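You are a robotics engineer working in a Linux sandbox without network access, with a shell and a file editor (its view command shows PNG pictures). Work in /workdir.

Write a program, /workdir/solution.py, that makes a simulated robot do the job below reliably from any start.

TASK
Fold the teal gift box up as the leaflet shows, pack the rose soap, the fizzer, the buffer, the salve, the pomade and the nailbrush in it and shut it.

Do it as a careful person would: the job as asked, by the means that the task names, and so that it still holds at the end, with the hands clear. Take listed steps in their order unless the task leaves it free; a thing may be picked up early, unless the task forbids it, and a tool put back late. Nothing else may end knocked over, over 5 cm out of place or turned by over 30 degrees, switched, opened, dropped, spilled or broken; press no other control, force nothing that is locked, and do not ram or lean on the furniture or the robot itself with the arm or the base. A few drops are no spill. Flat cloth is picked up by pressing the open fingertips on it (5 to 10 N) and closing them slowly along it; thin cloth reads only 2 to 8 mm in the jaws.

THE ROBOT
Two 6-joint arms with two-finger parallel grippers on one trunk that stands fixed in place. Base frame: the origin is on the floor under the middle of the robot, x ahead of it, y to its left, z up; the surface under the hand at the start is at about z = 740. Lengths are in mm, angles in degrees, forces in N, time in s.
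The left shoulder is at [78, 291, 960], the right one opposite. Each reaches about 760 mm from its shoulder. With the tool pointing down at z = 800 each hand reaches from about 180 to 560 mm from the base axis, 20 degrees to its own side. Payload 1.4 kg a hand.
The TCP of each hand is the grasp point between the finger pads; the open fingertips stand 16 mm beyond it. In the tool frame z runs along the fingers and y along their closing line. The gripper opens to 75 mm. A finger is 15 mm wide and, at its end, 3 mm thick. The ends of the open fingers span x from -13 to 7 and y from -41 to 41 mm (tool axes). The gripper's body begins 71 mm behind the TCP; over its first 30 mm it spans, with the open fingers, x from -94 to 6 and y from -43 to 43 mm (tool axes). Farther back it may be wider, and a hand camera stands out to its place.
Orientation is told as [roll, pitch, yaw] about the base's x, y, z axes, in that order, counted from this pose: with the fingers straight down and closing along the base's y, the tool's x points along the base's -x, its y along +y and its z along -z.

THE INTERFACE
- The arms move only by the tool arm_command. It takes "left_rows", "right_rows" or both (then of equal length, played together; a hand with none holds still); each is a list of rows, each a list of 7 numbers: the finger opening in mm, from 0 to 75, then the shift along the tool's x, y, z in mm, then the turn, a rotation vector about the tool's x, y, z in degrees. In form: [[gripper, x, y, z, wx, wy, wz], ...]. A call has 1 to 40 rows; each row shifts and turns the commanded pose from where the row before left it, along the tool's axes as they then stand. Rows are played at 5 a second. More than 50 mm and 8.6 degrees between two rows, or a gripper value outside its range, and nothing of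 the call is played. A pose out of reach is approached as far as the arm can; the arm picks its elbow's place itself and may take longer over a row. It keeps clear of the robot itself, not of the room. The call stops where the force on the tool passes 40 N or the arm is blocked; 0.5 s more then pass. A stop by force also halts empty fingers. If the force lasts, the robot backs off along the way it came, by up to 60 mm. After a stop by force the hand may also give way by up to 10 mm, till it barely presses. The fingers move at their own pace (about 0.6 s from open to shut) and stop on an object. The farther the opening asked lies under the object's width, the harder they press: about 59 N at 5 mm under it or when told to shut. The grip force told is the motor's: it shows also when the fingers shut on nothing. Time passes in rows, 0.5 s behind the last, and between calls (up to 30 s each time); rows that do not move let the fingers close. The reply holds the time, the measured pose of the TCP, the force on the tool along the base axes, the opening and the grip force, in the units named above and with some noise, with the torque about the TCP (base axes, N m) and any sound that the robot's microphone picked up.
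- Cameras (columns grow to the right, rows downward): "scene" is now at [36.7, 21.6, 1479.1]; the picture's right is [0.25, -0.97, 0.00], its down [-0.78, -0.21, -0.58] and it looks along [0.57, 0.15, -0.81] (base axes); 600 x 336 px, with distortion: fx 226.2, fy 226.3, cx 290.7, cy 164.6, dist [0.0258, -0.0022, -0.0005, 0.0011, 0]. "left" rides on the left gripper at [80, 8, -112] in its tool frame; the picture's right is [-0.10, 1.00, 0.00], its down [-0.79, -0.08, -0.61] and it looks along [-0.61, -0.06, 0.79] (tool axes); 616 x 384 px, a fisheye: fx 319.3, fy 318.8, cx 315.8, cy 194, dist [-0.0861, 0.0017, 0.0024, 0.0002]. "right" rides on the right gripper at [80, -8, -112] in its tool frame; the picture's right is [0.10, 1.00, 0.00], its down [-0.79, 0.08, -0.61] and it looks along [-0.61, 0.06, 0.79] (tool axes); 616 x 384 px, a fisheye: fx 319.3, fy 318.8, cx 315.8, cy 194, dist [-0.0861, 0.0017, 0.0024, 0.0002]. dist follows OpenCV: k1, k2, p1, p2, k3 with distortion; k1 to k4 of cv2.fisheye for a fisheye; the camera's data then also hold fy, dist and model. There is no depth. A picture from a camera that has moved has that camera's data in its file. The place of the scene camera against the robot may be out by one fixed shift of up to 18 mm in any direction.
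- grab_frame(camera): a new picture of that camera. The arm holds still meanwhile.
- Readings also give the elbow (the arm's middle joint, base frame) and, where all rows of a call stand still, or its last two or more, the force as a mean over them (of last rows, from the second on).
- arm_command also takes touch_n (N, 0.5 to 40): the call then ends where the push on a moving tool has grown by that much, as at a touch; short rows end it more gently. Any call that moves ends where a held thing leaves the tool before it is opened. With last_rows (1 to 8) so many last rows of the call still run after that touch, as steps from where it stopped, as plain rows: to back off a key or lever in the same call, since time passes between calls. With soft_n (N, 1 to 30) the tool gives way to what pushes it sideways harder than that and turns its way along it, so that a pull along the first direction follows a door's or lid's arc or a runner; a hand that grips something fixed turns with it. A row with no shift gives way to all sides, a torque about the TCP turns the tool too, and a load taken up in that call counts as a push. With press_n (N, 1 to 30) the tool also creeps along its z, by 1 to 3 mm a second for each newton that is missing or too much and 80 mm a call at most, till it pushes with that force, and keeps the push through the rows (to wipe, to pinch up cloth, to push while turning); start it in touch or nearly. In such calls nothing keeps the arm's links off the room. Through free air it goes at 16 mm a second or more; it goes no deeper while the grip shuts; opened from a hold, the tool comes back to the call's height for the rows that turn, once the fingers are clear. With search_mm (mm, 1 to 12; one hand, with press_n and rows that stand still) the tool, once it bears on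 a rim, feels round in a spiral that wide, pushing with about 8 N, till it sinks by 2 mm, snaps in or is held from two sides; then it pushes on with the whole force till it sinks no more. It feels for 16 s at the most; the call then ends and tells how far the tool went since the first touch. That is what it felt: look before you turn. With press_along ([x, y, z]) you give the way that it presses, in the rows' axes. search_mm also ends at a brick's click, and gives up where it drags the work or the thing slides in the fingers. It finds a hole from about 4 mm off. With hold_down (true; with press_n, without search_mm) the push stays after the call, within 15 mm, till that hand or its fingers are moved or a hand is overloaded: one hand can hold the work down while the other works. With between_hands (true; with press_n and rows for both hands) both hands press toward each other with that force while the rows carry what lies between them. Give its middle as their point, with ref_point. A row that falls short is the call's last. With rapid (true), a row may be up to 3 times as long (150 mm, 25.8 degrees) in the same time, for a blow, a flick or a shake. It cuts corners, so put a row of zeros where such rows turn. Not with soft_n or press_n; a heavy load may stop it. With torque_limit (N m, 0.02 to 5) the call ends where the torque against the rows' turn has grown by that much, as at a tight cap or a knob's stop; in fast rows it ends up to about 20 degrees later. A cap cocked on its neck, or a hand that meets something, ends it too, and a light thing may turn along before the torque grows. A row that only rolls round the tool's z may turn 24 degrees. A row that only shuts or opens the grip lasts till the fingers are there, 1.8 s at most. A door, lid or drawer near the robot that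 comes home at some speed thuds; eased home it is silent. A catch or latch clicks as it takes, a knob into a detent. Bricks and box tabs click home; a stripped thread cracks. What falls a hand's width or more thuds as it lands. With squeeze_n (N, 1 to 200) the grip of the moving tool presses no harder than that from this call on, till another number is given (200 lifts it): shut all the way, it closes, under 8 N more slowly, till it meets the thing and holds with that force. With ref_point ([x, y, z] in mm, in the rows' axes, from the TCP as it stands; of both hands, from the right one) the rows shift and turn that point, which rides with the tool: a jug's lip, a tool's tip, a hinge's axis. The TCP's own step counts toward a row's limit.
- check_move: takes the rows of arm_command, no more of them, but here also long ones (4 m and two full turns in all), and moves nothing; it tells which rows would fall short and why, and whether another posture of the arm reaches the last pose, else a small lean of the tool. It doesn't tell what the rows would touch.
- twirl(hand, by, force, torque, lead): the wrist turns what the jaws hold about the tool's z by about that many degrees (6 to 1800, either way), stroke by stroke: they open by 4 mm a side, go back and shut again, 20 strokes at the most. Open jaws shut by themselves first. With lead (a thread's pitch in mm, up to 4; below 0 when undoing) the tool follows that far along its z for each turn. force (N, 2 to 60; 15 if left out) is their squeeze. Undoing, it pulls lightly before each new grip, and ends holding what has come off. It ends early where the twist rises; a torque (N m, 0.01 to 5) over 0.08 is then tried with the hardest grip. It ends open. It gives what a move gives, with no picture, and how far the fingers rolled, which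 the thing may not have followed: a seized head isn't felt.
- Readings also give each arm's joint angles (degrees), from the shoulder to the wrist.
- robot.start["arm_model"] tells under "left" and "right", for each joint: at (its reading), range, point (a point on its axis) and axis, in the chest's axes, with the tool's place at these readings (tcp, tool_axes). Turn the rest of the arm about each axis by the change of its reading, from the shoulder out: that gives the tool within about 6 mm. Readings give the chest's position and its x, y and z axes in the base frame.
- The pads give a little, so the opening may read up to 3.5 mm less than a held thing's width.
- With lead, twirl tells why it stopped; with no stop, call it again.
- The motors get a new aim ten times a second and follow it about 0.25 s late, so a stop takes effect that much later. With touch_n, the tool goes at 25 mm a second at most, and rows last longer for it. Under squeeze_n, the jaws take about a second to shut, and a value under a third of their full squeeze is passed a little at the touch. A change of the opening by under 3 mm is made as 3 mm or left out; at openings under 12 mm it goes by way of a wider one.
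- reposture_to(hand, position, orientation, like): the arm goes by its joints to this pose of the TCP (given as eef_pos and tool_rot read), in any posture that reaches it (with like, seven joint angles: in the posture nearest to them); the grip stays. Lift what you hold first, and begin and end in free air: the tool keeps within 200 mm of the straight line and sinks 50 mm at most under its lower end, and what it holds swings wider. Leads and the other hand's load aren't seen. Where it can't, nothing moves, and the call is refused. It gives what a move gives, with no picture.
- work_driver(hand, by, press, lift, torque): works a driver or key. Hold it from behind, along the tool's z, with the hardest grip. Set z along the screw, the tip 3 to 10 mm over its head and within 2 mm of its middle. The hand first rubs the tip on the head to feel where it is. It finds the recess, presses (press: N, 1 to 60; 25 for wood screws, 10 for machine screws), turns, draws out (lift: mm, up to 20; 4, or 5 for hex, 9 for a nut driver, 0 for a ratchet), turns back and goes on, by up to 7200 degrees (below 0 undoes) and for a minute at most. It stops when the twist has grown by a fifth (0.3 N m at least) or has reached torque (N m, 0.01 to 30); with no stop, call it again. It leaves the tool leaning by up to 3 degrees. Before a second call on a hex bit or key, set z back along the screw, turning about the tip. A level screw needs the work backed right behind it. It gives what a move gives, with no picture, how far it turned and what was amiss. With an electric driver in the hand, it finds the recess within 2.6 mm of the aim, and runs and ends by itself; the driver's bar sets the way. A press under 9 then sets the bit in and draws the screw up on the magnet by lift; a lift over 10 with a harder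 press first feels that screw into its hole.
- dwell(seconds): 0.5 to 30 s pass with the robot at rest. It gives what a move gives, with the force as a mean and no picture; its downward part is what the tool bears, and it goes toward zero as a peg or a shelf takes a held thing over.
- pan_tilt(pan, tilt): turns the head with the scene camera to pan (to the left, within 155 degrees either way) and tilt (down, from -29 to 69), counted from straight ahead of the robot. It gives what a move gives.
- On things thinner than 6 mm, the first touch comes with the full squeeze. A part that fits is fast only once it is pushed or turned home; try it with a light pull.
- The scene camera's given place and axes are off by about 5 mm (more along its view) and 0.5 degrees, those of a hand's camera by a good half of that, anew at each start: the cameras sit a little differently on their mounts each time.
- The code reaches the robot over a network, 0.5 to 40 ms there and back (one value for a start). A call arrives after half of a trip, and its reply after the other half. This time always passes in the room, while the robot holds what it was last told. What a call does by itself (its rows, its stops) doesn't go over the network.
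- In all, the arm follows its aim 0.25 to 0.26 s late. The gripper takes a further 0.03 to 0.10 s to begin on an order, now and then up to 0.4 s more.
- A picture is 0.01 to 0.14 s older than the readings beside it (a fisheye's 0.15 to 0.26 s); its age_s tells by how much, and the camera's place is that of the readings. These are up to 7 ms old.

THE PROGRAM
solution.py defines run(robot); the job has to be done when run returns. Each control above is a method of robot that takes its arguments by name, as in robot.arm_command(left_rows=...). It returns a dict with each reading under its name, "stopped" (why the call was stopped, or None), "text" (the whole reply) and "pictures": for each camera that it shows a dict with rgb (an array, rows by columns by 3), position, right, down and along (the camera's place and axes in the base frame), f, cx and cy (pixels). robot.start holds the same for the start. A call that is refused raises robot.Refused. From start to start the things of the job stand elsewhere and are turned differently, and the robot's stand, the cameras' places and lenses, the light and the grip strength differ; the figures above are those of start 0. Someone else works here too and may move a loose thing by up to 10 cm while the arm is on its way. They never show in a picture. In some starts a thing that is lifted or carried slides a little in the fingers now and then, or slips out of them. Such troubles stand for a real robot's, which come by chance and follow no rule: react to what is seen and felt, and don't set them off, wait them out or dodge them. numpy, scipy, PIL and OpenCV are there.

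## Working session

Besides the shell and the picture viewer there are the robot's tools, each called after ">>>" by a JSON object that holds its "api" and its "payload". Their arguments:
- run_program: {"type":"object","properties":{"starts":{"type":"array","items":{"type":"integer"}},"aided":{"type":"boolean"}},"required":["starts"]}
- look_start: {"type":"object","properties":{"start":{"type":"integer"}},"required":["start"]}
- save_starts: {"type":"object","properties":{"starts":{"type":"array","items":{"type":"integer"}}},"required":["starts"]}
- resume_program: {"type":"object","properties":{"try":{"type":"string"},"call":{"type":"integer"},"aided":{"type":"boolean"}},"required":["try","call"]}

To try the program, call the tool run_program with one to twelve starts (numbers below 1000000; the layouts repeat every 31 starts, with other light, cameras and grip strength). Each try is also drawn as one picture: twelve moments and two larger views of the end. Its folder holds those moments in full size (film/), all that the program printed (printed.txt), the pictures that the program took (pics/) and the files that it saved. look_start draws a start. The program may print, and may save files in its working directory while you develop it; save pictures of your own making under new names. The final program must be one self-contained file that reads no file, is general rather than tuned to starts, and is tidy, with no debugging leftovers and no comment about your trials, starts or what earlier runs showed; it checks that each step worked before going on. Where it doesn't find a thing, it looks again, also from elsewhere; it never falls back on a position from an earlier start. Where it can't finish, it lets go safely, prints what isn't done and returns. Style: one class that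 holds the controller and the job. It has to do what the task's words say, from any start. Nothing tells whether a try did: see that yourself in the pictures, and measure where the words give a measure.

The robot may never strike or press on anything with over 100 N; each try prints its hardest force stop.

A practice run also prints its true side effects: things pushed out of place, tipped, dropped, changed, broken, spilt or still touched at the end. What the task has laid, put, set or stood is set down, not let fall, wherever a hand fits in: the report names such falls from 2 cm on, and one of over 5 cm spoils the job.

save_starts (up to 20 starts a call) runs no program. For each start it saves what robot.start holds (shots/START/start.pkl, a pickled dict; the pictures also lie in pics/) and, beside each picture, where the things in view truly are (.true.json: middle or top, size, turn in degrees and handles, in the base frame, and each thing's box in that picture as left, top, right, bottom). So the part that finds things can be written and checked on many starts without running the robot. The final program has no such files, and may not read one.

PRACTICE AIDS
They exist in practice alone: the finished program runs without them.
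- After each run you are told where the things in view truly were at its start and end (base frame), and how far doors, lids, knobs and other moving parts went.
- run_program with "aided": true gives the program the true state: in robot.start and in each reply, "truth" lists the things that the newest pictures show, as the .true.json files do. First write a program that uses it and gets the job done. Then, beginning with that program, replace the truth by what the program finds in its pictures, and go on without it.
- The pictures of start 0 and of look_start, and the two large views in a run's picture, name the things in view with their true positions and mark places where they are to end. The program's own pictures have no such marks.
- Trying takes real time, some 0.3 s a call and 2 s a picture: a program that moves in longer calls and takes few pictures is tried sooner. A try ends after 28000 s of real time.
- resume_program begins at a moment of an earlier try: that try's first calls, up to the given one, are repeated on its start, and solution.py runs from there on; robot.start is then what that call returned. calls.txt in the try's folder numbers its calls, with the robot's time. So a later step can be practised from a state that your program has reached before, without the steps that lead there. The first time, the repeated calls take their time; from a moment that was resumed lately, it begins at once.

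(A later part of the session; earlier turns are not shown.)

```bash
cd /workdir && ls && wc -l src/* && cat src/a_head.py
```

```text
build.py
cal31.pkl
calb0.pkl
calb13.pkl
calb31.pkl
calb4.pkl
dev
e1.py
ev.py
evc.py
fl.py
flatfit.py
last.sh
lib.py
log.pkl
mk.sh
mock.py
mont.py
pics
replay.py
runs
shots
solution.py
src
start0
t1.py
t2.py
t2b.py
t3.py
t3b.py
t4.py
t5.py
t6.py
t7.py
t8.py
t9.py
v
vl.py
  425 src/a_head.py
  209 src/b_motion.py
  175 src/c_sight.py
  243 src/d_fold.py
   67 src/z_dev.py
 1119 total
"""Fold the teal mailer box, pack the six toiletries in it and shut it.

Lengths are in mm, angles in degrees, forces in N.  The box frame has its origin under
the middle of the box's floor, x away from the robot, y toward the lid and z up.
"""
import re
from functools import partial
from itertools import product
from types import SimpleNamespace

import cv2
import numpy as np
from scipy.optimize import least_squares
from scipy.spatial.transform import Rotation

EX, EY, EZ = np.eye(3)
TABLE = 740.0
SIDE = {"left": 1.0, "right": -1.0}
OTHER = {"left": "right", "right": "left"}

TIP = np.array([0.0, 0.0, 16.0])  # between the fingertips, in tool axes
JOINT_LOW = np.array([-148.0, -88.0, 18.0, -88.0, 2.0, -118.0])
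JOINT_HIGH = np.array([148.0, 118.0, 150.0, 88.0, 178.0, 118.0])
JOINT_FRICTION = np.array([0.28, 0.72, 0.55, 0.42, 0.40, 0.45])  # lag it causes
JOINT_STIFFNESS = np.array([80.0, 80.0, 80.0, 10.0, 10.0, 10.0])  # N m / rad
JOINT_GIVE = np.array([0.02, 0.02, 0.03, 0.55, 0.6, 0.6])  # degrees / N m, unseen by the motors
# Arm calibration: joint offsets, base shift, base tilt, sag, camera turn, camera shift.
CAL_MEAN = np.r_[np.zeros(9), 0.0, -1.3, 0.06, 0.05, 0.4, 0.7, np.zeros(6)]
CAL_SPREAD = np.r_[[3.0] * 6, [15.0] * 3, 0.7, 0.7, 0.05, 0.1, 0.3, 0.5, [0.4] * 3, [4.0] * 3]

DARK = 22.0  # colours cannot be told below this brightness
CARD = 3.0
LOW = 34.0  # a panel raised by less than this does not slide up a finger
ABOVE = 0.0, 75.0, 65.0, 45.0  # roll, opening, height and offset of a pinch held over its crease


def unit(v):
    v = np.asarray(v, float)
    return v / np.linalg.norm(v, axis=-1, keepdims=True)


def cos(a):
    return np.cos(np.radians(a))


def sin(a):
    return np.sin(np.radians(a))


def turn(vector):
    """Matrix of a rotation vector."""
    return cv2.Rodrigues(np.radians(np.asarray(vector, float)))[0]


def turn_vector(matrix):
    return Rotation.from_matrix(matrix).as_rotvec(degrees=True)


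def tool_axes(along, camera_side):
    """Tool orientation from the way the fingers point and the side its camera is on."""
    z = unit(along)
    x = unit(camera_side - np.dot(camera_side, z) * z)
    return np.column_stack([x, np.cross(z, x), z])


def frame(axes, origin):
    T = np.eye(4)
    T[:3, :3], T[:3, 3] = axes, origin
    return T


def place(T, points):
    return np.asarray(points, float) @ T[:3, :3].T + T[:3, 3]


def inverse_kinematics(hand, p, R):
    """Joint angles of the nominal arm for a TCP pose, None if it is too far."""
    s, x, z = SIDE[hand], R[:, 0], R[:, 2]
    wrist = p - 166.2 * z - 44.0 * x - [60.0, 300.0 * s, 960.0]
    azimuth = np.arctan2(wrist[1], wrist[0])
    out = np.array([np.cos(azimuth), np.sin(azimuth), 0.0])
    across = np.array([-out[1], out[0], 0.0])
    pitch = np.arctan2(z @ out, z[2]) % (2 * np.pi)
    r = wrist @ out - 73.9 * np.sin(pitch) - 20.0
    h = wrist[2] - 73.9 * np.cos(pitch)
    bend = (r * r + h * h - 264.0**2 - 252.2**2) / (2 * 264.0 * 252.2)
    if abs(bend) > 1:
        return None
    elbow = np.arccos(bend)
    q2 = np.arctan2(r, h) - np.arctan2(252.2 * np.sin(elbow), 264.0 + 252.2 * bend)
    q3 = elbow + np.radians(13.76)
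    lean = np.arcsin(np.clip(z @ across, -1, 1))
    link = out * np.sin(pitch) + EZ * np.cos(pitch)
    x0 = out * np.cos(pitch) - EZ * np.sin(pitch)
    y0 = across * np.cos(lean) - link * np.sin(lean)
    roll = np.arctan2(x @ y0, x @ x0)
    return np.degrees([-s * azimuth, q2, q3, pitch - q2 - q3, np.pi / 2 + s * lean, -s * roll])


def forward_kinematics(hand, q):
    """TCP, tool axes, joint places and joint axes of the nominal arm."""
    s = SIDE[hand]
    out = np.array([cos(q[0]), -s * sin(q[0]), 0.0])
    across = np.array([-out[1], out[0], 0.0])
    pitch = q[1] + q[2] + q[3]
    upper, fore, link, x0 = (
        out * sin(a) + EZ * cos(a) for a in (q[1], q[1] + q[2] - 13.76, pitch, pitch + 90)
    )
    foot = np.array([60.0, 300.0 * s, 960.0])
    places = np.cumsum([foot, 20.0 * out, 264.0 * upper, 252.2 * fore, 73.9 * link, 0 * out], 0)
    lean = s * (q[4] - 90)
    z = link * cos(lean) + across * sin(lean)
    y0 = across * cos(lean) - link * sin(lean)
    x, y = x0 * cos(q[5]) - s * y0 * sin(q[5]), y0 * cos(q[5]) + s * x0 * sin(q[5])
    axes = np.array([-s * EZ, across, across, across, -s * x0, -s * z])
    return places[4] + 166.2 * z + 44.0 * x, np.column_stack([x, y, z]), places, axes


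def joint_errors(hand, q, cal):
    """True minus read joint angles: fixed offsets and the sag under the arm's weight."""
    _, R, places, axes = forward_kinematics(hand, q)
    middles = np.vstack([(places[1:4] + places[2:5]) / 2, places[4] + R @ [10.0, 0.0, 62.0]])
    weights = np.array([1.3, 0.9, 0.45, 1.15]) * 9.81e-3
    errors = cal[:6].copy()
    for j in range(1, 5):
        lever = weights[j - 1 :] @ (middles[j - 1 :] - places[j])
        errors[j] += cal[10 + j] * (lever[0] * axes[j, 1] - lever[1] * axes[j, 0])
    return errors


def true_pose(hand, q, cal):
    """Calibrated TCP, tool axes and joint places for joint readings."""
    p, R, places, _ = forward_kinematics(hand, q + joint_errors(hand, q, cal))
    tilt = turn([cal[9], cal[10], 0.0])
    T = frame(tilt, places[0] + cal[6:9] - tilt @ places[0])
    return place(T, p), tilt @ R, place(T, places)


def true_joints(hand, p, R, cal):
    """Joint readings that put the real TCP at a pose, None if it is too far."""
    tilt = turn([cal[9], cal[10], 0.0])
    foot = np.array([60.0, 300.0 * SIDE[hand], 960.0])
    q = inverse_kinematics(hand, tilt.T @ (p - foot - cal[6:9]) + foot, tilt.T @ R)
    return None if q is None else q - joint_errors(hand, q - cal[:6], cal)


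def joint_margin(q):
    return -99.0 if q is None else min((q - JOINT_LOW).min(), (JOINT_HIGH - q).min())


def arm_spheres(hand, q, cal, opening):
    """Rows of x, y, z, radius that cover fingers, gripper, camera and arm."""
    s = SIDE[hand]
    spheres = []
    for back in (3, 10, 18, 27, 38, 52, 70):
        radius = 2.5 + 0.15 * back
        for x in np.linspace(9 - radius, radius - 5 - 0.69 * back, 2 if back < 15 else 4):
            y = opening / 2 + radius - 1
            spheres += [(x, y, 16 - back, radius), (x, -y, 16 - back, radius)]
    spheres += [(x, y, -86, 17) for x in (-79, -56, -32, -9) for y in (-28, 0, 28)]
    spheres += [(-44, 0, z, 32) for z in (-112, -138, -164)]
    spheres += [(x, 8 * s, -127, 9) for x in range(0, 72, 12)] + [(88, 8 * s, -122, 22)]
    spheres = np.array(spheres, float)
    p, R, places = true_pose(hand, q, cal)
    spheres[:, :3] = spheres[:, :3] @ R.T + p
    motor = s * forward_kinematics(hand, q)[3][4]
    links = [(*(places[4] + 50 * motor), 33), (*((places[3] + places[4]) / 2 + 30 * motor), 30)]
    links += [(*c, 40) for c in np.linspace(places[3], places[2], 8)]
    links += [(*c, 50) for c in np.linspace(places[2], places[1], 6)]
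    return np.vstack([spheres, links])


def make_panels():
    """The flat blank: each panel's parent, crease, outward direction, length and outline."""

    def mirrored(points):
        return [(-x, y) for x, y in points[::-1]]

    def panel(parent, crease, outward, outline):
        outline = np.array(outline, float)
        return SimpleNamespace(
            parent=parent,
            crease=np.array([*crease, CARD / 2]),
            outward=np.array([*outward, 0.0]),
            length=((outline - crease) @ outward).max(),
            outline=outline,
        )

    middle = {
        "floor": (None, 0.0, 1, [(96.5, -81.6), (96.5, 81.6)]),
        "front wall": ("floor", -81.6, -1, [(96.5, -130.7), (96.5, -81.6)]),
        "rim": ("front wall", -130.7, -1, [(94, -137.3), (94, -130.7)]),
        "inner wall": ("rim", -137.3, -1, [(91, -183.3), (94, -137.3)]),
        "back wall": ("floor", 81.6, 1, [(95.5, 81.6), (95.5, 130.6)]),
        "lid": ("back wall", 130.6, 1, [(92, 130.6), (92, 283.7)]),
        "flap": ("lid", 283.7, 1, [(87, 283.7), (75, 324.7)]),
    }
    panels = {
        name: panel(parent, (0, y), (0, way), half + mirrored(half))
        for name, (parent, y, way, half) in middle.items()
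    }
    wall = [(96.5, -78), (145.6, -78), (145.6, 78), (96.5, 78)]
    front_ear = [(99, -78), (99, -137.5), (133, -137.5), (144, -119), (144, -78)]
    back_ear = [(99, 78), (144, 78), (144, 117), (133, 134.5), (99, 134.5)]
    wing = [(92, 137.5), (100, 139.5), (108, 144), (117.5, 154.5), (133, 181), (133, 261)]
    for side, s, shape in (("near", -1, mirrored), ("far", 1, list)):
        name = side + " wall"
        panels[name] = panel("floor", (96.5 * s, 0), (s, 0), shape(wall))
        panels[side + " front ear"] = panel(name, (121 * s, -78), (0, -1), shape(front_ear))
        panels[side + " back ear"] = panel(name, (121 * s, 78), (0, 1), shape(back_ear))
        panels[side + " wing"] = panel("lid", (92 * s, 221), (s, 0), shape(wing + [(92, 276.5)]))
    return panels


PANELS = make_panels()
CREASES = list(PANELS)[1:]


def panel_frames(box, angles):
    """For each panel the transform from the flat blank to where it is folded to."""
    frames = {"floor": box}
    for name in CREASES:
        panel = PANELS[name]
        R = turn(angles[name] * np.array([panel.outward[1], -panel.outward[0], 0.0]))
        frames[name] = frames[panel.parent] @ frame(R, panel.crease - R @ panel.crease)
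    return frames


def make_edges():
    """Points and outward normals along every panel's outline, and the panels' face planes."""
    points, normals, owners, planes = [], [], [], []
    carried = np.zeros((len(PANELS), len(CREASES)))
    for index, (name, panel) in enumerate(PANELS.items()):
        faces = [(0, 0, -1, 0)]
        for a, b in zip(panel.outline, np.roll(panel.outline, -1, 0)):
            length = np.linalg.norm(b - a)
            normal = np.array([b[1] - a[1], a[0] - b[0]]) / length
            faces.append((*normal, 0, -normal @ a))
            for t in np.linspace(3, length - 3, max(1, int(length / 5))):
                x, y = a + (b - a) * t / length
                on_tab = y < -183 and 42 < abs(x) < 80
                if not on_tab:
                    points.append((x, y, CARD / 2))
                    normals.append((*normal, 0))
                    owners.append(index)
        planes.append(faces + [(0, 0, 1, -CARD)] * (9 - len(faces)))
        while name != "floor":
            carried[index, CREASES.index(name)] = 1
            name = PANELS[name].parent
    return SimpleNamespace(
        points=np.array(points),
        normals=np.array(normals),
        owners=np.array(owners),
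        planes=np.array(planes, float),
        carried=carried,
    )


EDGES = make_edges()


def cast(eye, rays, frames):
    """Distance along each ray to each of the panels in frames, infinite for a miss."""
    planes = np.array(
        [EDGES.planes[list(PANELS).index(n)] @ np.linalg.inv(T) for n, T in frames.items()]
    )
    slope = planes[..., :3] @ rays.T
    t = -(planes @ [*eye, 1.0])[..., None] / (slope + 1e-12)
    enter = np.where(slope < 0, t, 0.0).max(1)
    leave = np.where(slope >= 0, t, np.inf).min(1)
    return np.where(enter < leave, enter, np.inf)


def project(view, points):
    """Pixels of points of the room."""
    X = (np.asarray(points, float) - view.eye) @ view.axes
    k = view.distortion
    if view.fisheye:
        r = np.hypot(X[..., 0], X[..., 1]) + 1e-9
        t = np.minimum(np.arctan2(r, X[..., 2]), 1.5)
        flat = X[..., :2] * (t * np.polyval([*k[3::-1], 1], t * t) / r)[..., None]
    else:
        x, y = (X[..., i] / np.maximum(X[..., 2], 1) for i in (0, 1))
        r2 = np.minimum(x * x + y * y, 4)
        gain = np.polyval([k[4], k[1], k[0], 1], r2) + 2 * (k[2] * y + k[3] * x)
        flat = np.stack([x * gain + k[3] * r2, y * gain + k[2] * r2], -1)
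    return flat * view.focal + view.centre


def sight_lines(view, pixels):
    """Unit rays through pixels, in the room's axes."""
    pixels = np.asarray(pixels, float).reshape(-1, 1, 2)
    K = np.diag([*view.focal, 1.0])
    K[:2, 2] = view.centre
    if view.fisheye:
        flat = cv2.fisheye.undistortPoints(pixels, K, view.distortion[:4])
    else:
        flat = cv2.undistortPoints(pixels, K, view.distortion)
    return unit(np.column_stack([flat[:, 0], np.ones(len(flat))])) @ view.axes.T


def at_height(view, rays, z):
    return view.eye + rays * ((z - view.eye[2]) / np.minimum(rays[:, 2], -1e-3))[:, None]


def sample(image, pixels):
    pixels = pixels.astype(np.float32)
    return cv2.remap(image, pixels[..., 0], pixels[..., 1], cv2.INTER_LINEAR, None, 1)


def unhidden(view, rays):
    """Which rays lie in the picture and pass clear of the robot's arms."""
    pixels = project(view, view.eye + 100 * rays)
    inside = ((pixels > 5) & (pixels < np.array(view.rgb.shape[1::-1]) - 6)).all(1)
    offsets = view.arms[:, :3] - view.eye
    distances = np.linalg.norm(offsets, axis=1)
    outside = distances > view.arms[:, 3] + 15
    widths = (view.arms[outside, 3] + 2) / distances[outside] + 0.01
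    hidden = (rays @ unit(offsets[outside]).T > np.sqrt(1 - widths**2)).any(1)
    return inside & ~hidden & (rays @ view.axes[:, 2] > 0.5)


def outline(view, frames):
    """The points where teal should be seen to end, at the background or at a dark cut edge.

    Gives the points, the directions away from the teal, the panels they move with and
    whether the end is a clear one rather than a thin line between two teal faces.
    """
    T = np.array(list(frames.values()))[EDGES.owners]
    middle = np.einsum("nij,nj->ni", T[:, :3, :3], EDGES.points) + T[:, :3, 3]
    shown = unhidden(view, unit(middle - view.eye))
    T, middle, owners = T[shown], middle[shown], EDGES.owners[shown]
    side = np.einsum("nij,nj->ni", T[:, :3, :3], EDGES.normals[shown])
    rays, distances = unit(middle - view.eye), np.linalg.norm(middle - view.eye, axis=1)
    facing = (rays * T[:, :3, 2]).sum(1)
    face = -T[:, :3, 2] * np.sign(facing)[:, None] * CARD / 2
    away = unit(np.cross(np.cross(side, face), rays) + 1e-9)
    away *= np.sign((away * (side - face * ((rays * side).sum(1) < 0)[:, None])).sum(1))[:, None]
    cut = np.maximum(-2 * (away * face).sum(1), 0) / distances
    inside, *behind = (
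        cast(view.eye, unit(middle + face - view.eye) + away * gap[:, None], frames).min(0)
        for gap in (0 * cut - 0.022, cut + 0.003, cut + 0.014)
    )
    seen, wide = np.min(behind, 0) > distances + 10, cut * view.focal[0] > 3.5
    lit = sample(view.rgb, project(view, middle + face - 2 * away)[None])[0].max(1) > DARK
    shaded = (face[:, 2] < 0.1) & (not view.fisheye)
    first = seen & lit & ~shaded & np.isfinite(inside)
    second = seen & (wide | shaded) & np.isfinite(behind).all(0)
    return (
        np.vstack([(middle + face)[first], (middle - face)[second]]),
        np.vstack([away[first], -away[second]]),
        np.r_[owners[first], owners[second]],
        np.r_[(wide | np.isinf(behind).all(0))[first], second[second]],
    )


def find_edges(view, points, away, free, reach):
    """Look across each expected edge for the real one.  Gives its pixel and if it was found."""
    pixels = project(view, points)
    across = unit(project(view, points + away) - pixels)
    steps = np.arange(-reach - 3, reach + 3.1, 0.5)
    lines = pixels[:, None] + across[:, None] * steps[:, None]
    tint, teal = sample(view.rgb, lines) @ [-1.0, 0.5, 0.5], sample(view.teal, lines) > 0.5
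    drop = tint[:, 4:-8] - tint[:, 8:-4]
    drop = np.where(free[:, None], drop, abs(drop))
    peak = (drop >= np.roll(drop, 1, 1)) & (drop >= np.roll(drop, -1, 1))
    contrast = np.minimum(drop / (abs(tint[:, :-12]) + 10), 0.6)
    ends = teal[:, :-12] & ~(teal[:, 12:] & free[:, None])
    score = contrast * (ends & peak & (contrast > 0.2))
    best = (score / (1 + (steps[6:-6] / reach) ** 2)).argmax(1)
    rows = np.arange(len(best))
    near = tint[rows[:, None], best[:, None] + np.arange(13)]
    slope = np.diff(near, axis=1) * (near[:, 8] - near[:, 4])[:, None]
    slope = np.maximum(slope - 0.4 * slope.max(1)[:, None], 0) + 1e-9
    offset = steps[best] + slope @ (np.arange(12) * 0.5 + 0.25) / slope.sum(1)
    return pixels + across * offset[:, None], score[rows, best] > 0


def fit_box(view, box, angles, pivot, spread, reaches):
    """Fit the box's pose and crease angles to its edges in one picture.

    spread is how far the guess may be out: three shifts, three turns about pivot, then the
    creases.  reaches are the search distances in pixels, from coarse to fine.
    """
    change = np.zeros(len(spread))
    fit = SimpleNamespace()
    for reach in (*reaches, None):
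        R = turn(change[3:6])
        fit.box = frame(R, pivot + change[:3] - R @ pivot) @ box
        fit.angles = {n: angles[n] + d for n, d in zip(CREASES, change[6:])}
        if reach is None:
            return fit
        frames = panel_frames(fit.box, fit.angles)
        points, away, owners, free = outline(view, frames)
        fit.quality = fit.support = 0.0
        if free.sum() < 25:
            return fit
        pixels, found = find_edges(view, points, away, free, reach)
        found &= free | (reach <= 4)
        if found.sum() < 20:
            return fit
        expected = free.sum()
        points, away, owners, free = points[found], away[found], owners[found], free[found]
        error = (sight_lines(view, pixels[found]) - unit(points - view.eye)) * away
        error = error.sum(1) * view.focal[0]
        gain = away * (view.focal[0] / np.linalg.norm(points - view.eye, axis=1))[:, None]
        J = [*gain.T, *np.radians(np.cross(points - pivot, gain)).T]
        for name, carried in zip(CREASES, EDGES.carried[owners].T):
            T = frames[name]
            arm = points - place(T, PANELS[name].crease)
            axis = np.cross(T[:3, :3] @ PANELS[name].outward, T[:3, 2])
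            J.append(np.radians(np.cross(arm, gain) @ axis) * carried)
        J = np.array(J).T
        step = np.zeros(len(spread))
        for scale in reach * np.array([1.0, 0.5, 0.25, 0.25]):
            weight = np.where(free, 1.0, 0.3) / (1 + ((error - J @ step) / scale) ** 2) ** 2
            fit.information = J.T @ (J * weight[:, None]) * (3 / reach)
            total = fit.information + np.diag(spread**-2.0)
            pull = J.T @ (weight * error) * (3 / reach) - change / spread**2
            step = np.linalg.solve(total, pull)
        change += step
        fit.quality = (free & (abs(error - J @ step) < 1.5)).sum() / expected
        fit.support = (fit.quality - 0.4) * expected
```

```bash
cd /workdir && cat src/b_motion.py
```

```text
class BoxPacker:
    """The two-arm controller and the job.  A step that cannot be done raises RuntimeError."""

    def __init__(self, robot):
        self.robot = robot
        self.reading = robot.start
        self.arms = {}
        for hand in SIDE:
            self.arms[hand] = SimpleNamespace(cal=CAL_MEAN.copy(), opening=75.0, box=None)
            self.resync(hand)
        self.head = np.eye(4)  # correction of the scene camera's given place
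        self.box = np.eye(4)  # mirrored when the lid lies to the robot's right
        self.angles = dict.fromkeys(CREASES, 0.0)
        self.front_hand, self.lid_hand = "right", "left"
        self.set_share = 0.68  # share of a fold beyond its elastic range that the card keeps

    # ------------------------------------------------------------------ motion

    def joints(self, hand):
        """Joint readings, made finer by the tool's pose, less what a push bends the arm by."""
        angles = Rotation.from_euler("xyz", self.reading[hand + "_tool_rot"], degrees=True)
        R = angles.as_matrix() @ np.diag([-1.0, 1.0, -1.0])
        fine = inverse_kinematics(hand, np.array(self.reading[hand + "_eef_pos"]), R)
        read = np.delete(self.reading[hand + "_joint angles"], 2)
        read = read if fine is None else np.clip(fine, read - 0.05, read + 0.05)
        return read - self.arms[hand].bend

    def opening(self, hand):
        return self.reading[hand + "_opening"]

    def resync(self, hand):
        """Take the measured pose as the commanded one."""
        arm = self.arms[hand]
        arm.bend = np.zeros(6)
        arm.goal = self.joints(hand)
        arm.command = forward_kinematics(hand, arm.goal)[:2]
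        arm.lead, arm.push, arm.point, arm.queue = np.zeros(6), np.zeros(3), TIP, []

    def pose(self, hand, point=TIP, q=None):
        """Where a point of the tool is, and the tool's axes."""
        p, R, _ = true_pose(hand, self.joints(hand) if q is None else q, self.arms[hand].cal)
        return p + R @ point, R

    def solve(self, hand, p, R, point=TIP):
        return true_joints(hand, p - R @ point, R, self.arms[hand].cal)

    def spheres(self, hand, q=None):
        q = self.joints(hand) if q is None else q
        return arm_spheres(hand, q, self.arms[hand].cal, self.opening(hand))

    def add_row(self, hand):
        """Queue the command that holds the goal against friction and gives the wanted push."""
        arm = self.arms[hand]
        p, R, places, axes = forward_kinematics(hand, arm.goal)
        torque = np.cross(axes, p + R @ arm.point - places) @ arm.push / 1000
        arm.bend = torque * JOINT_GIVE
        q = arm.goal + arm.lead + arm.bend + np.degrees(torque / JOINT_STIFFNESS)
        p, R = forward_kinematics(hand, np.clip(q, JOINT_LOW, JOINT_HIGH))[:2]
        arm.queue.append((arm.opening, p, R))

    def add_goal(self, hand, q):
        arm = self.arms[hand]
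        step = q - arm.goal
        limit = np.maximum(JOINT_FRICTION, abs(arm.lead) - 0.1 * abs(step))
        arm.lead = np.clip(arm.lead + 3 * step, -limit, limit)
        arm.goal = q
        self.add_row(hand)

    def add_line(self, hand, p=None, R=None, point=None, opening=None, push=None, step=15.0):
        """Queue a straight move of a point of the tool; what is not given stays as it is."""
        arm = self.arms[hand]
        arm.point = arm.point if point is None else point
        arm.opening = arm.opening if opening is None else float(np.clip(opening, 0, 75))
        p0, R0 = self.pose(hand, arm.point, arm.goal)
        push0 = arm.push
        shift = np.zeros(3) if p is None else p - p0
        twist = np.zeros(3) if R is None else turn_vector(R0.T @ R)
        more = np.zeros(3) if push is None else push - push0
        rows = [shift / step, twist / min(4, step / 2), more / min(4, step / 2)]
        count = int(np.linalg.norm(rows, axis=1).max()) + 1
        for t in np.arange(1, count + 1) / count:
            q = self.solve(hand, p0 + shift * t, R0 @ turn(twist * t), arm.point)
            if joint_margin(q) < -5:
                self.play()
                raise RuntimeError(f"the {hand} hand cannot reach")
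            arm.push = push0 + more * t
            self.add_goal(hand, q)

    def next_rows(self, hand):
        """The rows that lead through as many of the queued poses as one call takes."""
        arm, rows = self.arms[hand], []
        while len(rows) < min(40, len(arm.queue)):
            (p, R), (opening, p1, R1) = arm.command, arm.queue[len(rows)]
            shift, twist = R.T @ (p1 - p), turn_vector(R.T @ R1)
            parts = max(1, np.linalg.norm(shift) / 48, np.linalg.norm(twist) / 8.4)
            arm.command = p + R @ shift / parts, R @ turn(twist / parts)
            if parts > 1:
                arm.queue.insert(len(rows), (opening, *arm.command))
            rows.append(np.r_[opening, shift / parts, twist / parts].tolist())
        return rows

    def play(self, **options):
        """Send the queued moves of both arms, and check that they were carried out."""
        while any(arm.queue for arm in self.arms.values()):
            rows = {hand: self.next_rows(hand) for hand in SIDE if self.arms[hand].queue}
            done = max(map(len, rows.values()))
            for hand, own in rows.items():
                own += [[own[-1][0]] + [0.0] * 6] * (done - len(own))
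            named = {hand + "_rows": own for hand, own in rows.items()}
            self.reading = self.robot.arm_command(**named, **options)
            stopped, text = self.reading["stopped"], self.reading["text"]
            emptied = re.search(r"stopped in row (\d+).*left the tool", text)
            if emptied:
                done = int(emptied[1]) - 1
            elif stopped or "short by" in text:
                for hand in rows:
                    self.resync(hand)
                raise RuntimeError(stopped or "an arm fell short of its way")
            for hand in rows:
                arm = self.arms[hand]
                if emptied:
                    arm.command = forward_kinematics(hand, self.joints(hand) + arm.bend)[:2]
                arm.queue = arm.queue[min(done, len(arm.queue) - bool(emptied)) :]

    def move(self, hand, *where, squeeze=None, **how):
        self.add_line(hand, *where, **how)
        self.play(**({"squeeze_n": squeeze} if squeeze else {}))

    def wait(self, seconds=0.5):
        self.reading = self.robot.dwell(seconds=seconds)

    def settle(self, hand, tolerance=1.2):
        """Take out what friction has left between the goal and the arm."""
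        arm = self.arms[hand]
        for _ in range(3):
            miss = self.pose(hand)[0] - self.pose(hand, q=arm.goal)[0]
            if np.linalg.norm(miss) < tolerance:
                break
            error = arm.goal - self.joints(hand)
            way = np.sign(error)
            lead = way * np.clip(way * arm.lead + abs(error), 0.7 * JOINT_FRICTION, 3.0)
            arm.lead = np.where(abs(error) < 0.07, arm.lead, lead)
            self.add_row(hand)
            self.play()

    def headroom(self, hand, q, height):
        """How far the hand is above a height over the table, and above the robot's deck."""
        spheres = self.spheres(hand, q)[:-12]
        floor = np.where(spheres[:, 0] - spheres[:, 3] < 180, 915.0, TABLE + height)
        return (spheres[:, 2] - spheres[:, 3] - floor).min()

    def add_swing(self, hand, goal, height=60.0, opening=None):
        """Queue a move by the joints, arched so that the hand keeps its height."""
        if joint_margin(goal) < 0:
            raise RuntimeError(f"the {hand} hand cannot reach")
        arm = self.arms[hand]
        arm.opening = arm.opening if opening is None else opening
        start = arm.goal
        count = int(abs((goal - start) / [3.0, 3.0, 4.0, 5.0, 5.0, 6.0]).max() * 1.3) + 2
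        for t in np.arange(1, count) / count:
            q = start + (goal - start) * (t - 0.06 * sin(360 * t))
            for _ in range(int(2.5 * count * min(t, 1 - t))):
                if self.headroom(hand, q, height) > 0:
                    break
                q[1] -= 1.0
            self.add_goal(hand, q)
        self.add_goal(hand, goal)

    def park(self, *hands):
        for hand in hands:
            self.add_swing(hand, np.array([-45.0, 5.0, 92.0, 75.0, 90.0, 0.0]), 100.0)
        self.play()

    def box_pose(self, box, at, along, side, offset=np.zeros(3)):
        """Room pose for a pose in the box frame; offset leads from the tip to the point meant."""
        B = box[:3, :3]
        R = tool_axes(B @ along, B @ side)
        return place(box, at), R, TIP + R.T @ B @ offset

    def add_reach(self, hand, *pose, push=None, **how):
        """Queue a straight move in the box frame, as this hand last saw the box."""
        box = self.arms[hand].box
        push = None if push is None else box[:3, :3] @ push
        self.add_line(hand, *self.box_pose(box, *pose), push=push, **how)

    def reach(self, hand, *pose, squeeze=None, **how):
        self.add_reach(hand, *pose, **how)
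        self.play(**({"squeeze_n": squeeze} if squeeze else {}))

    def hover(self, hand, *pose, height=60.0, opening=None):
        self.arms[hand].box = self.box
        self.add_swing(hand, self.solve(hand, *self.box_pose(self.box, *pose)), height, opening)
        self.play()

    def margin(self, hand, *pose):
        return joint_margin(self.solve(hand, *self.box_pose(self.box, *pose)))

    def in_box(self, hand):
        """Where the tool's working point is in the box frame."""
        arm = self.arms[hand]
        return place(np.linalg.inv(arm.box), self.pose(hand, arm.point)[0])

    def lift(self, hand, height=75.0):
        """Stop pressing and go straight up."""
        arm = self.arms[hand]
        self.add_line(hand, push=np.zeros(3))
        p = self.pose(hand, arm.point, arm.goal)[0]
        self.move(hand, np.r_[p[:2], max(p[2], TABLE + height)], step=12.0)
```

```bash
cd /workdir && cat src/c_sight.py
```

```text
    # ------------------------------------------------------------------- sight

    def snap(self, camera):
        """Take a picture and give it the camera's calibrated place."""
        self.wait()
        picture = self.robot.grab_frame(camera=camera)["pictures"][camera]
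        rgb = np.asarray(picture["rgb"], np.float32)
        r, g, b = cv2.split(cv2.GaussianBlur(rgb, (0, 0), 0.7))
        u, _, v = np.linalg.svd(np.column_stack([picture[k] for k in ("right", "down", "along")]))
        view = SimpleNamespace(
            camera=camera,
            rgb=rgb,
            teal=np.clip((np.minimum(g, b) - r - 0.3 * abs(g - b)) / (g + b + 10) / 0.22, 0, 1),
            focal=np.array([picture["f"], picture.get("fy", picture["f"])]),
            centre=np.array([picture["cx"], picture["cy"]]),
            distortion=np.array(picture.get("dist", [0.0] * 5), float),
            fisheye=picture.get("model") == "fisheye",
            mount=frame(u @ v, picture["position"]),
            arms=np.vstack([self.spheres(hand) for hand in SIDE]),
        )
        if camera in SIDE:
            view.joints = self.joints(camera)
            p, R = forward_kinematics(camera, view.joints)[:2]
            view.mount = np.linalg.inv(frame(R, p)) @ view.mount
        T = self.camera_frame(view)
        view.axes, view.eye = T[:3, :3], T[:3, 3]
        return view

    def camera_frame(self, view, cal=None):
        if view.camera == "scene":
            return self.head @ view.mount
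        cal = self.arms[view.camera].cal if cal is None else cal
        p, R, _ = true_pose(view.camera, view.joints, cal)
        return frame(R, p) @ view.mount @ frame(turn(cal[15:18]), cal[18:21])

    @staticmethod
    def laid_flat(box):
        """The nearest pose in which the box's floor lies on the table."""
        x = unit(box[:3, 0] * [1, 1, 0])
        y = np.cross(EZ, x) * np.sign(np.linalg.det(box))
        return frame(np.column_stack([x, y, EZ]), [*box[:2, 3], TABLE])

    def box_guesses(self, view, yaws):
        """Poses in which the box covers the picture's largest teal patch, the best first."""
        count, labels, stats, _ = cv2.connectedComponentsWithStats(np.uint8(view.teal > 0.5))
        pixels = np.argwhere(np.ones(labels.shape)[::4, ::4]) * 4
        rays = sight_lines(view, pixels[:, ::-1])
        spots = at_height(view, rays, TABLE)
        near = (abs(spots[:, :2] - [420, 0]) < [330, 520]).all(1) & unhidden(view, rays)
        rays, spots, labels = rays[near], spots[near], labels[tuple(pixels[near].T)]
        if not labels.any():
            return []
        patch = labels == np.bincount(labels)[1:].argmax() + 1
        guesses = []
        for yaw in yaws:
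            box = frame(turn(yaw * EZ) @ self.box[:3, :3], spots[patch].mean(0))
            for _ in range(2):
                covered = np.isfinite(cast(view.eye, rays, panel_frames(box, self.angles))).any(0)
                if covered.any():
                    box[:3, 3] += spots[patch].mean(0) - spots[covered].mean(0)
            guesses.append(((covered != patch).sum(), box))
        return [box for _, box in sorted(guesses, key=lambda guess: guess[0])]

    def find_box(self, yaws=range(-40, 41, 10)):
        """With both arms out of the way, find the box in the scene camera's picture."""
        self.park(*SIDE)
        doubt = 1.0 if np.allclose(self.head, np.eye(4)) else 0.01
        spread = np.r_[20, 20, doubt * np.array([12, 0.5, 0.5]), 8, [0.1] * len(CREASES)]
        for pan, tilt in ((0, 62), (15, 52), (-15, 52)):
            self.reading = self.robot.pan_tilt(pan=pan, tilt=tilt)
            view = self.snap("scene")
            fits = [
                fit_box(view, box, self.angles, box[:3, 3], spread, (10, 6, 4, 2, 2))
                for box in self.box_guesses(view, yaws)[:4]
            ]
            fit = max(fits, key=lambda fit: fit.quality, default=None)
            if fit and fit.quality > 0.7:
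                self.box, self.angles = self.laid_flat(fit.box), fit.angles
                self.head = self.box @ np.linalg.inv(fit.box) @ self.head
                return
        raise RuntimeError("the box cannot be found")

    @staticmethod
    def scan_crease(view, fit, name):
        """The two angles of one crease for which a picture shows most of the expected edges."""
        support = {}
        for angle in np.arange(0.0, 121.0, 4.0):
            frames = panel_frames(fit.box, {**fit.angles, name: angle})
            points, away, _, clear = outline(view, frames)
            found = find_edges(view, points, away, clear, 4)[1] if clear.any() else clear
            support[angle] = (found - 0.4) @ clear
        return sorted(support, key=support.get)[-2:]

    def look(self, hand, *changed):
        """Measure the box from a hand's camera; changed are creases that were just worked."""
        view = self.snap(hand)
        tip = self.pose(hand)[0]
        loose = [15 if n in changed else 0.3 + 0.03 * abs(self.angles[n]) for n in CREASES]
        spread = np.r_[8, 8, 2.5, 0.4, 0.4, 3, loose]
        fit = fit_box(view, self.box, self.angles, tip, spread, (30, 16, 8, 4, 3))
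        for name in changed:
            for angle in self.scan_crease(view, fit, name):
                other = fit_box(view, fit.box, {**fit.angles, name: angle}, tip, spread, (6, 4, 3))
                fit = max(fit, other, key=lambda fit: fit.support)
        self.fit = fit
        if fit.quality < 0.6:
            raise RuntimeError("the box is not where it was")
        self.arms[hand].box, self.box, self.angles = fit.box, self.laid_flat(fit.box), fit.angles

    def viewpoints(self, hand, count):
        """Well spread postures from which a hand's camera sees much of the flat blank."""
        random = np.random.default_rng(1)
        postures = []
        for _ in range(1500):
            heading = turn(EZ * (random.uniform(-115, 115) - 30 * SIDE[hand]))
            R = turn([*random.uniform(-32, 32, 2), 0]) @ heading @ tool_axes(-EZ, -EX)
            target = place(self.box, [random.uniform(-70, 70), random.uniform(-110, 250), 0])
            eye = target - R @ [-0.4, 0.0, 0.92] * random.uniform(190, 300)
            tip = eye - R @ [80.0, 0.0, -128.0]
            q = self.solve(hand, tip, R)
            if tip[2] > TABLE + 55 and tip[1] * SIDE[hand] > -120 and joint_margin(q) > 5:
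                x = self.spheres(hand, q)[:-12, 0]
                if x.max() < 530 and x.min() > 150 and self.headroom(hand, q, 50.0) > 5:
                    postures.append((eye[2], q))
        postures = np.array([q for _, q in sorted(postures, key=lambda entry: -entry[0])])
        chosen = list(postures[:1])
        while len(chosen) < min(count, len(postures)):
            apart = np.linalg.norm((postures[:, None] - chosen) * [1, 1, 1, 1, 1.5, 0.7], axis=2)
            chosen.append(postures[apart.min(1).argmax()])
        return chosen[:1] + sorted(chosen[1:], key=lambda q: q[5] * -np.sign(chosen[0][5]))

    def calibrate_arm(self, hand):
        """Learn the arm's and its camera's errors from pictures of the flat blank."""
        arm = self.arms[hand]
        spread = np.r_[25, 25, 15, 4, 4, 4, [0.1] * len(CREASES)]
        sightings = []

        def misfit(cal):
            errors = [(cal - CAL_MEAN) / CAL_SPREAD]
            for view, tip, box, weight in sightings:
                moved = frame(view.axes, view.eye) @ np.linalg.inv(self.camera_frame(view, cal))
                D = moved @ self.box @ np.linalg.inv(box)
                errors.append(weight @ np.r_[place(D, tip) - tip, turn_vector(D[:3, :3])])
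            return np.concatenate(errors)

        for q in self.viewpoints(hand, 12):
            self.add_swing(hand, q, opening=0.0)
            self.play()
            view, tip = self.snap(hand), self.pose(hand)[0]
            fit = fit_box(view, self.box, self.angles, tip, spread, (50, 40, 25, 12, 6, 3, 3))
            if fit.quality > 0.65:
                seen = np.linalg.inv(fit.information[:6, :6] + np.diag(spread[:6] ** -2))
                doubt = seen + np.diag([0.4] * 3 + [0.08] * 3) ** 2
                sightings.append((view, tip, fit.box, np.linalg.cholesky(np.linalg.inv(doubt)).T))
                arm.cal = least_squares(misfit, arm.cal, loss="soft_l1", f_scale=2, max_nfev=8).x
        self.park(hand)
        self.misfit = misfit(arm.cal)
        return len(sightings) >= 8 and np.median(abs(misfit(arm.cal))) < 1.8

    def calibrate(self):
        """Find the flat blank and calibrate both arms on it."""
        self.find_box(range(0, 360, 10))
        self.box[:3, 0] *= np.sign(self.box[0, 0])
        self.lid_hand = "left" if self.box[1, 1] > 0 else "right"
        self.front_hand = OTHER[self.lid_hand]
        for hand in SIDE:
            for _ in range(3):
                before = self.box
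                calibrated = self.calibrate_arm(hand)
                self.find_box()
                if calibrated and abs((self.box - before) * [200, 200, 0, 1]).max() < 2.5:
                    break
            else:
                raise RuntimeError(f"the {hand} arm cannot be calibrated")
```

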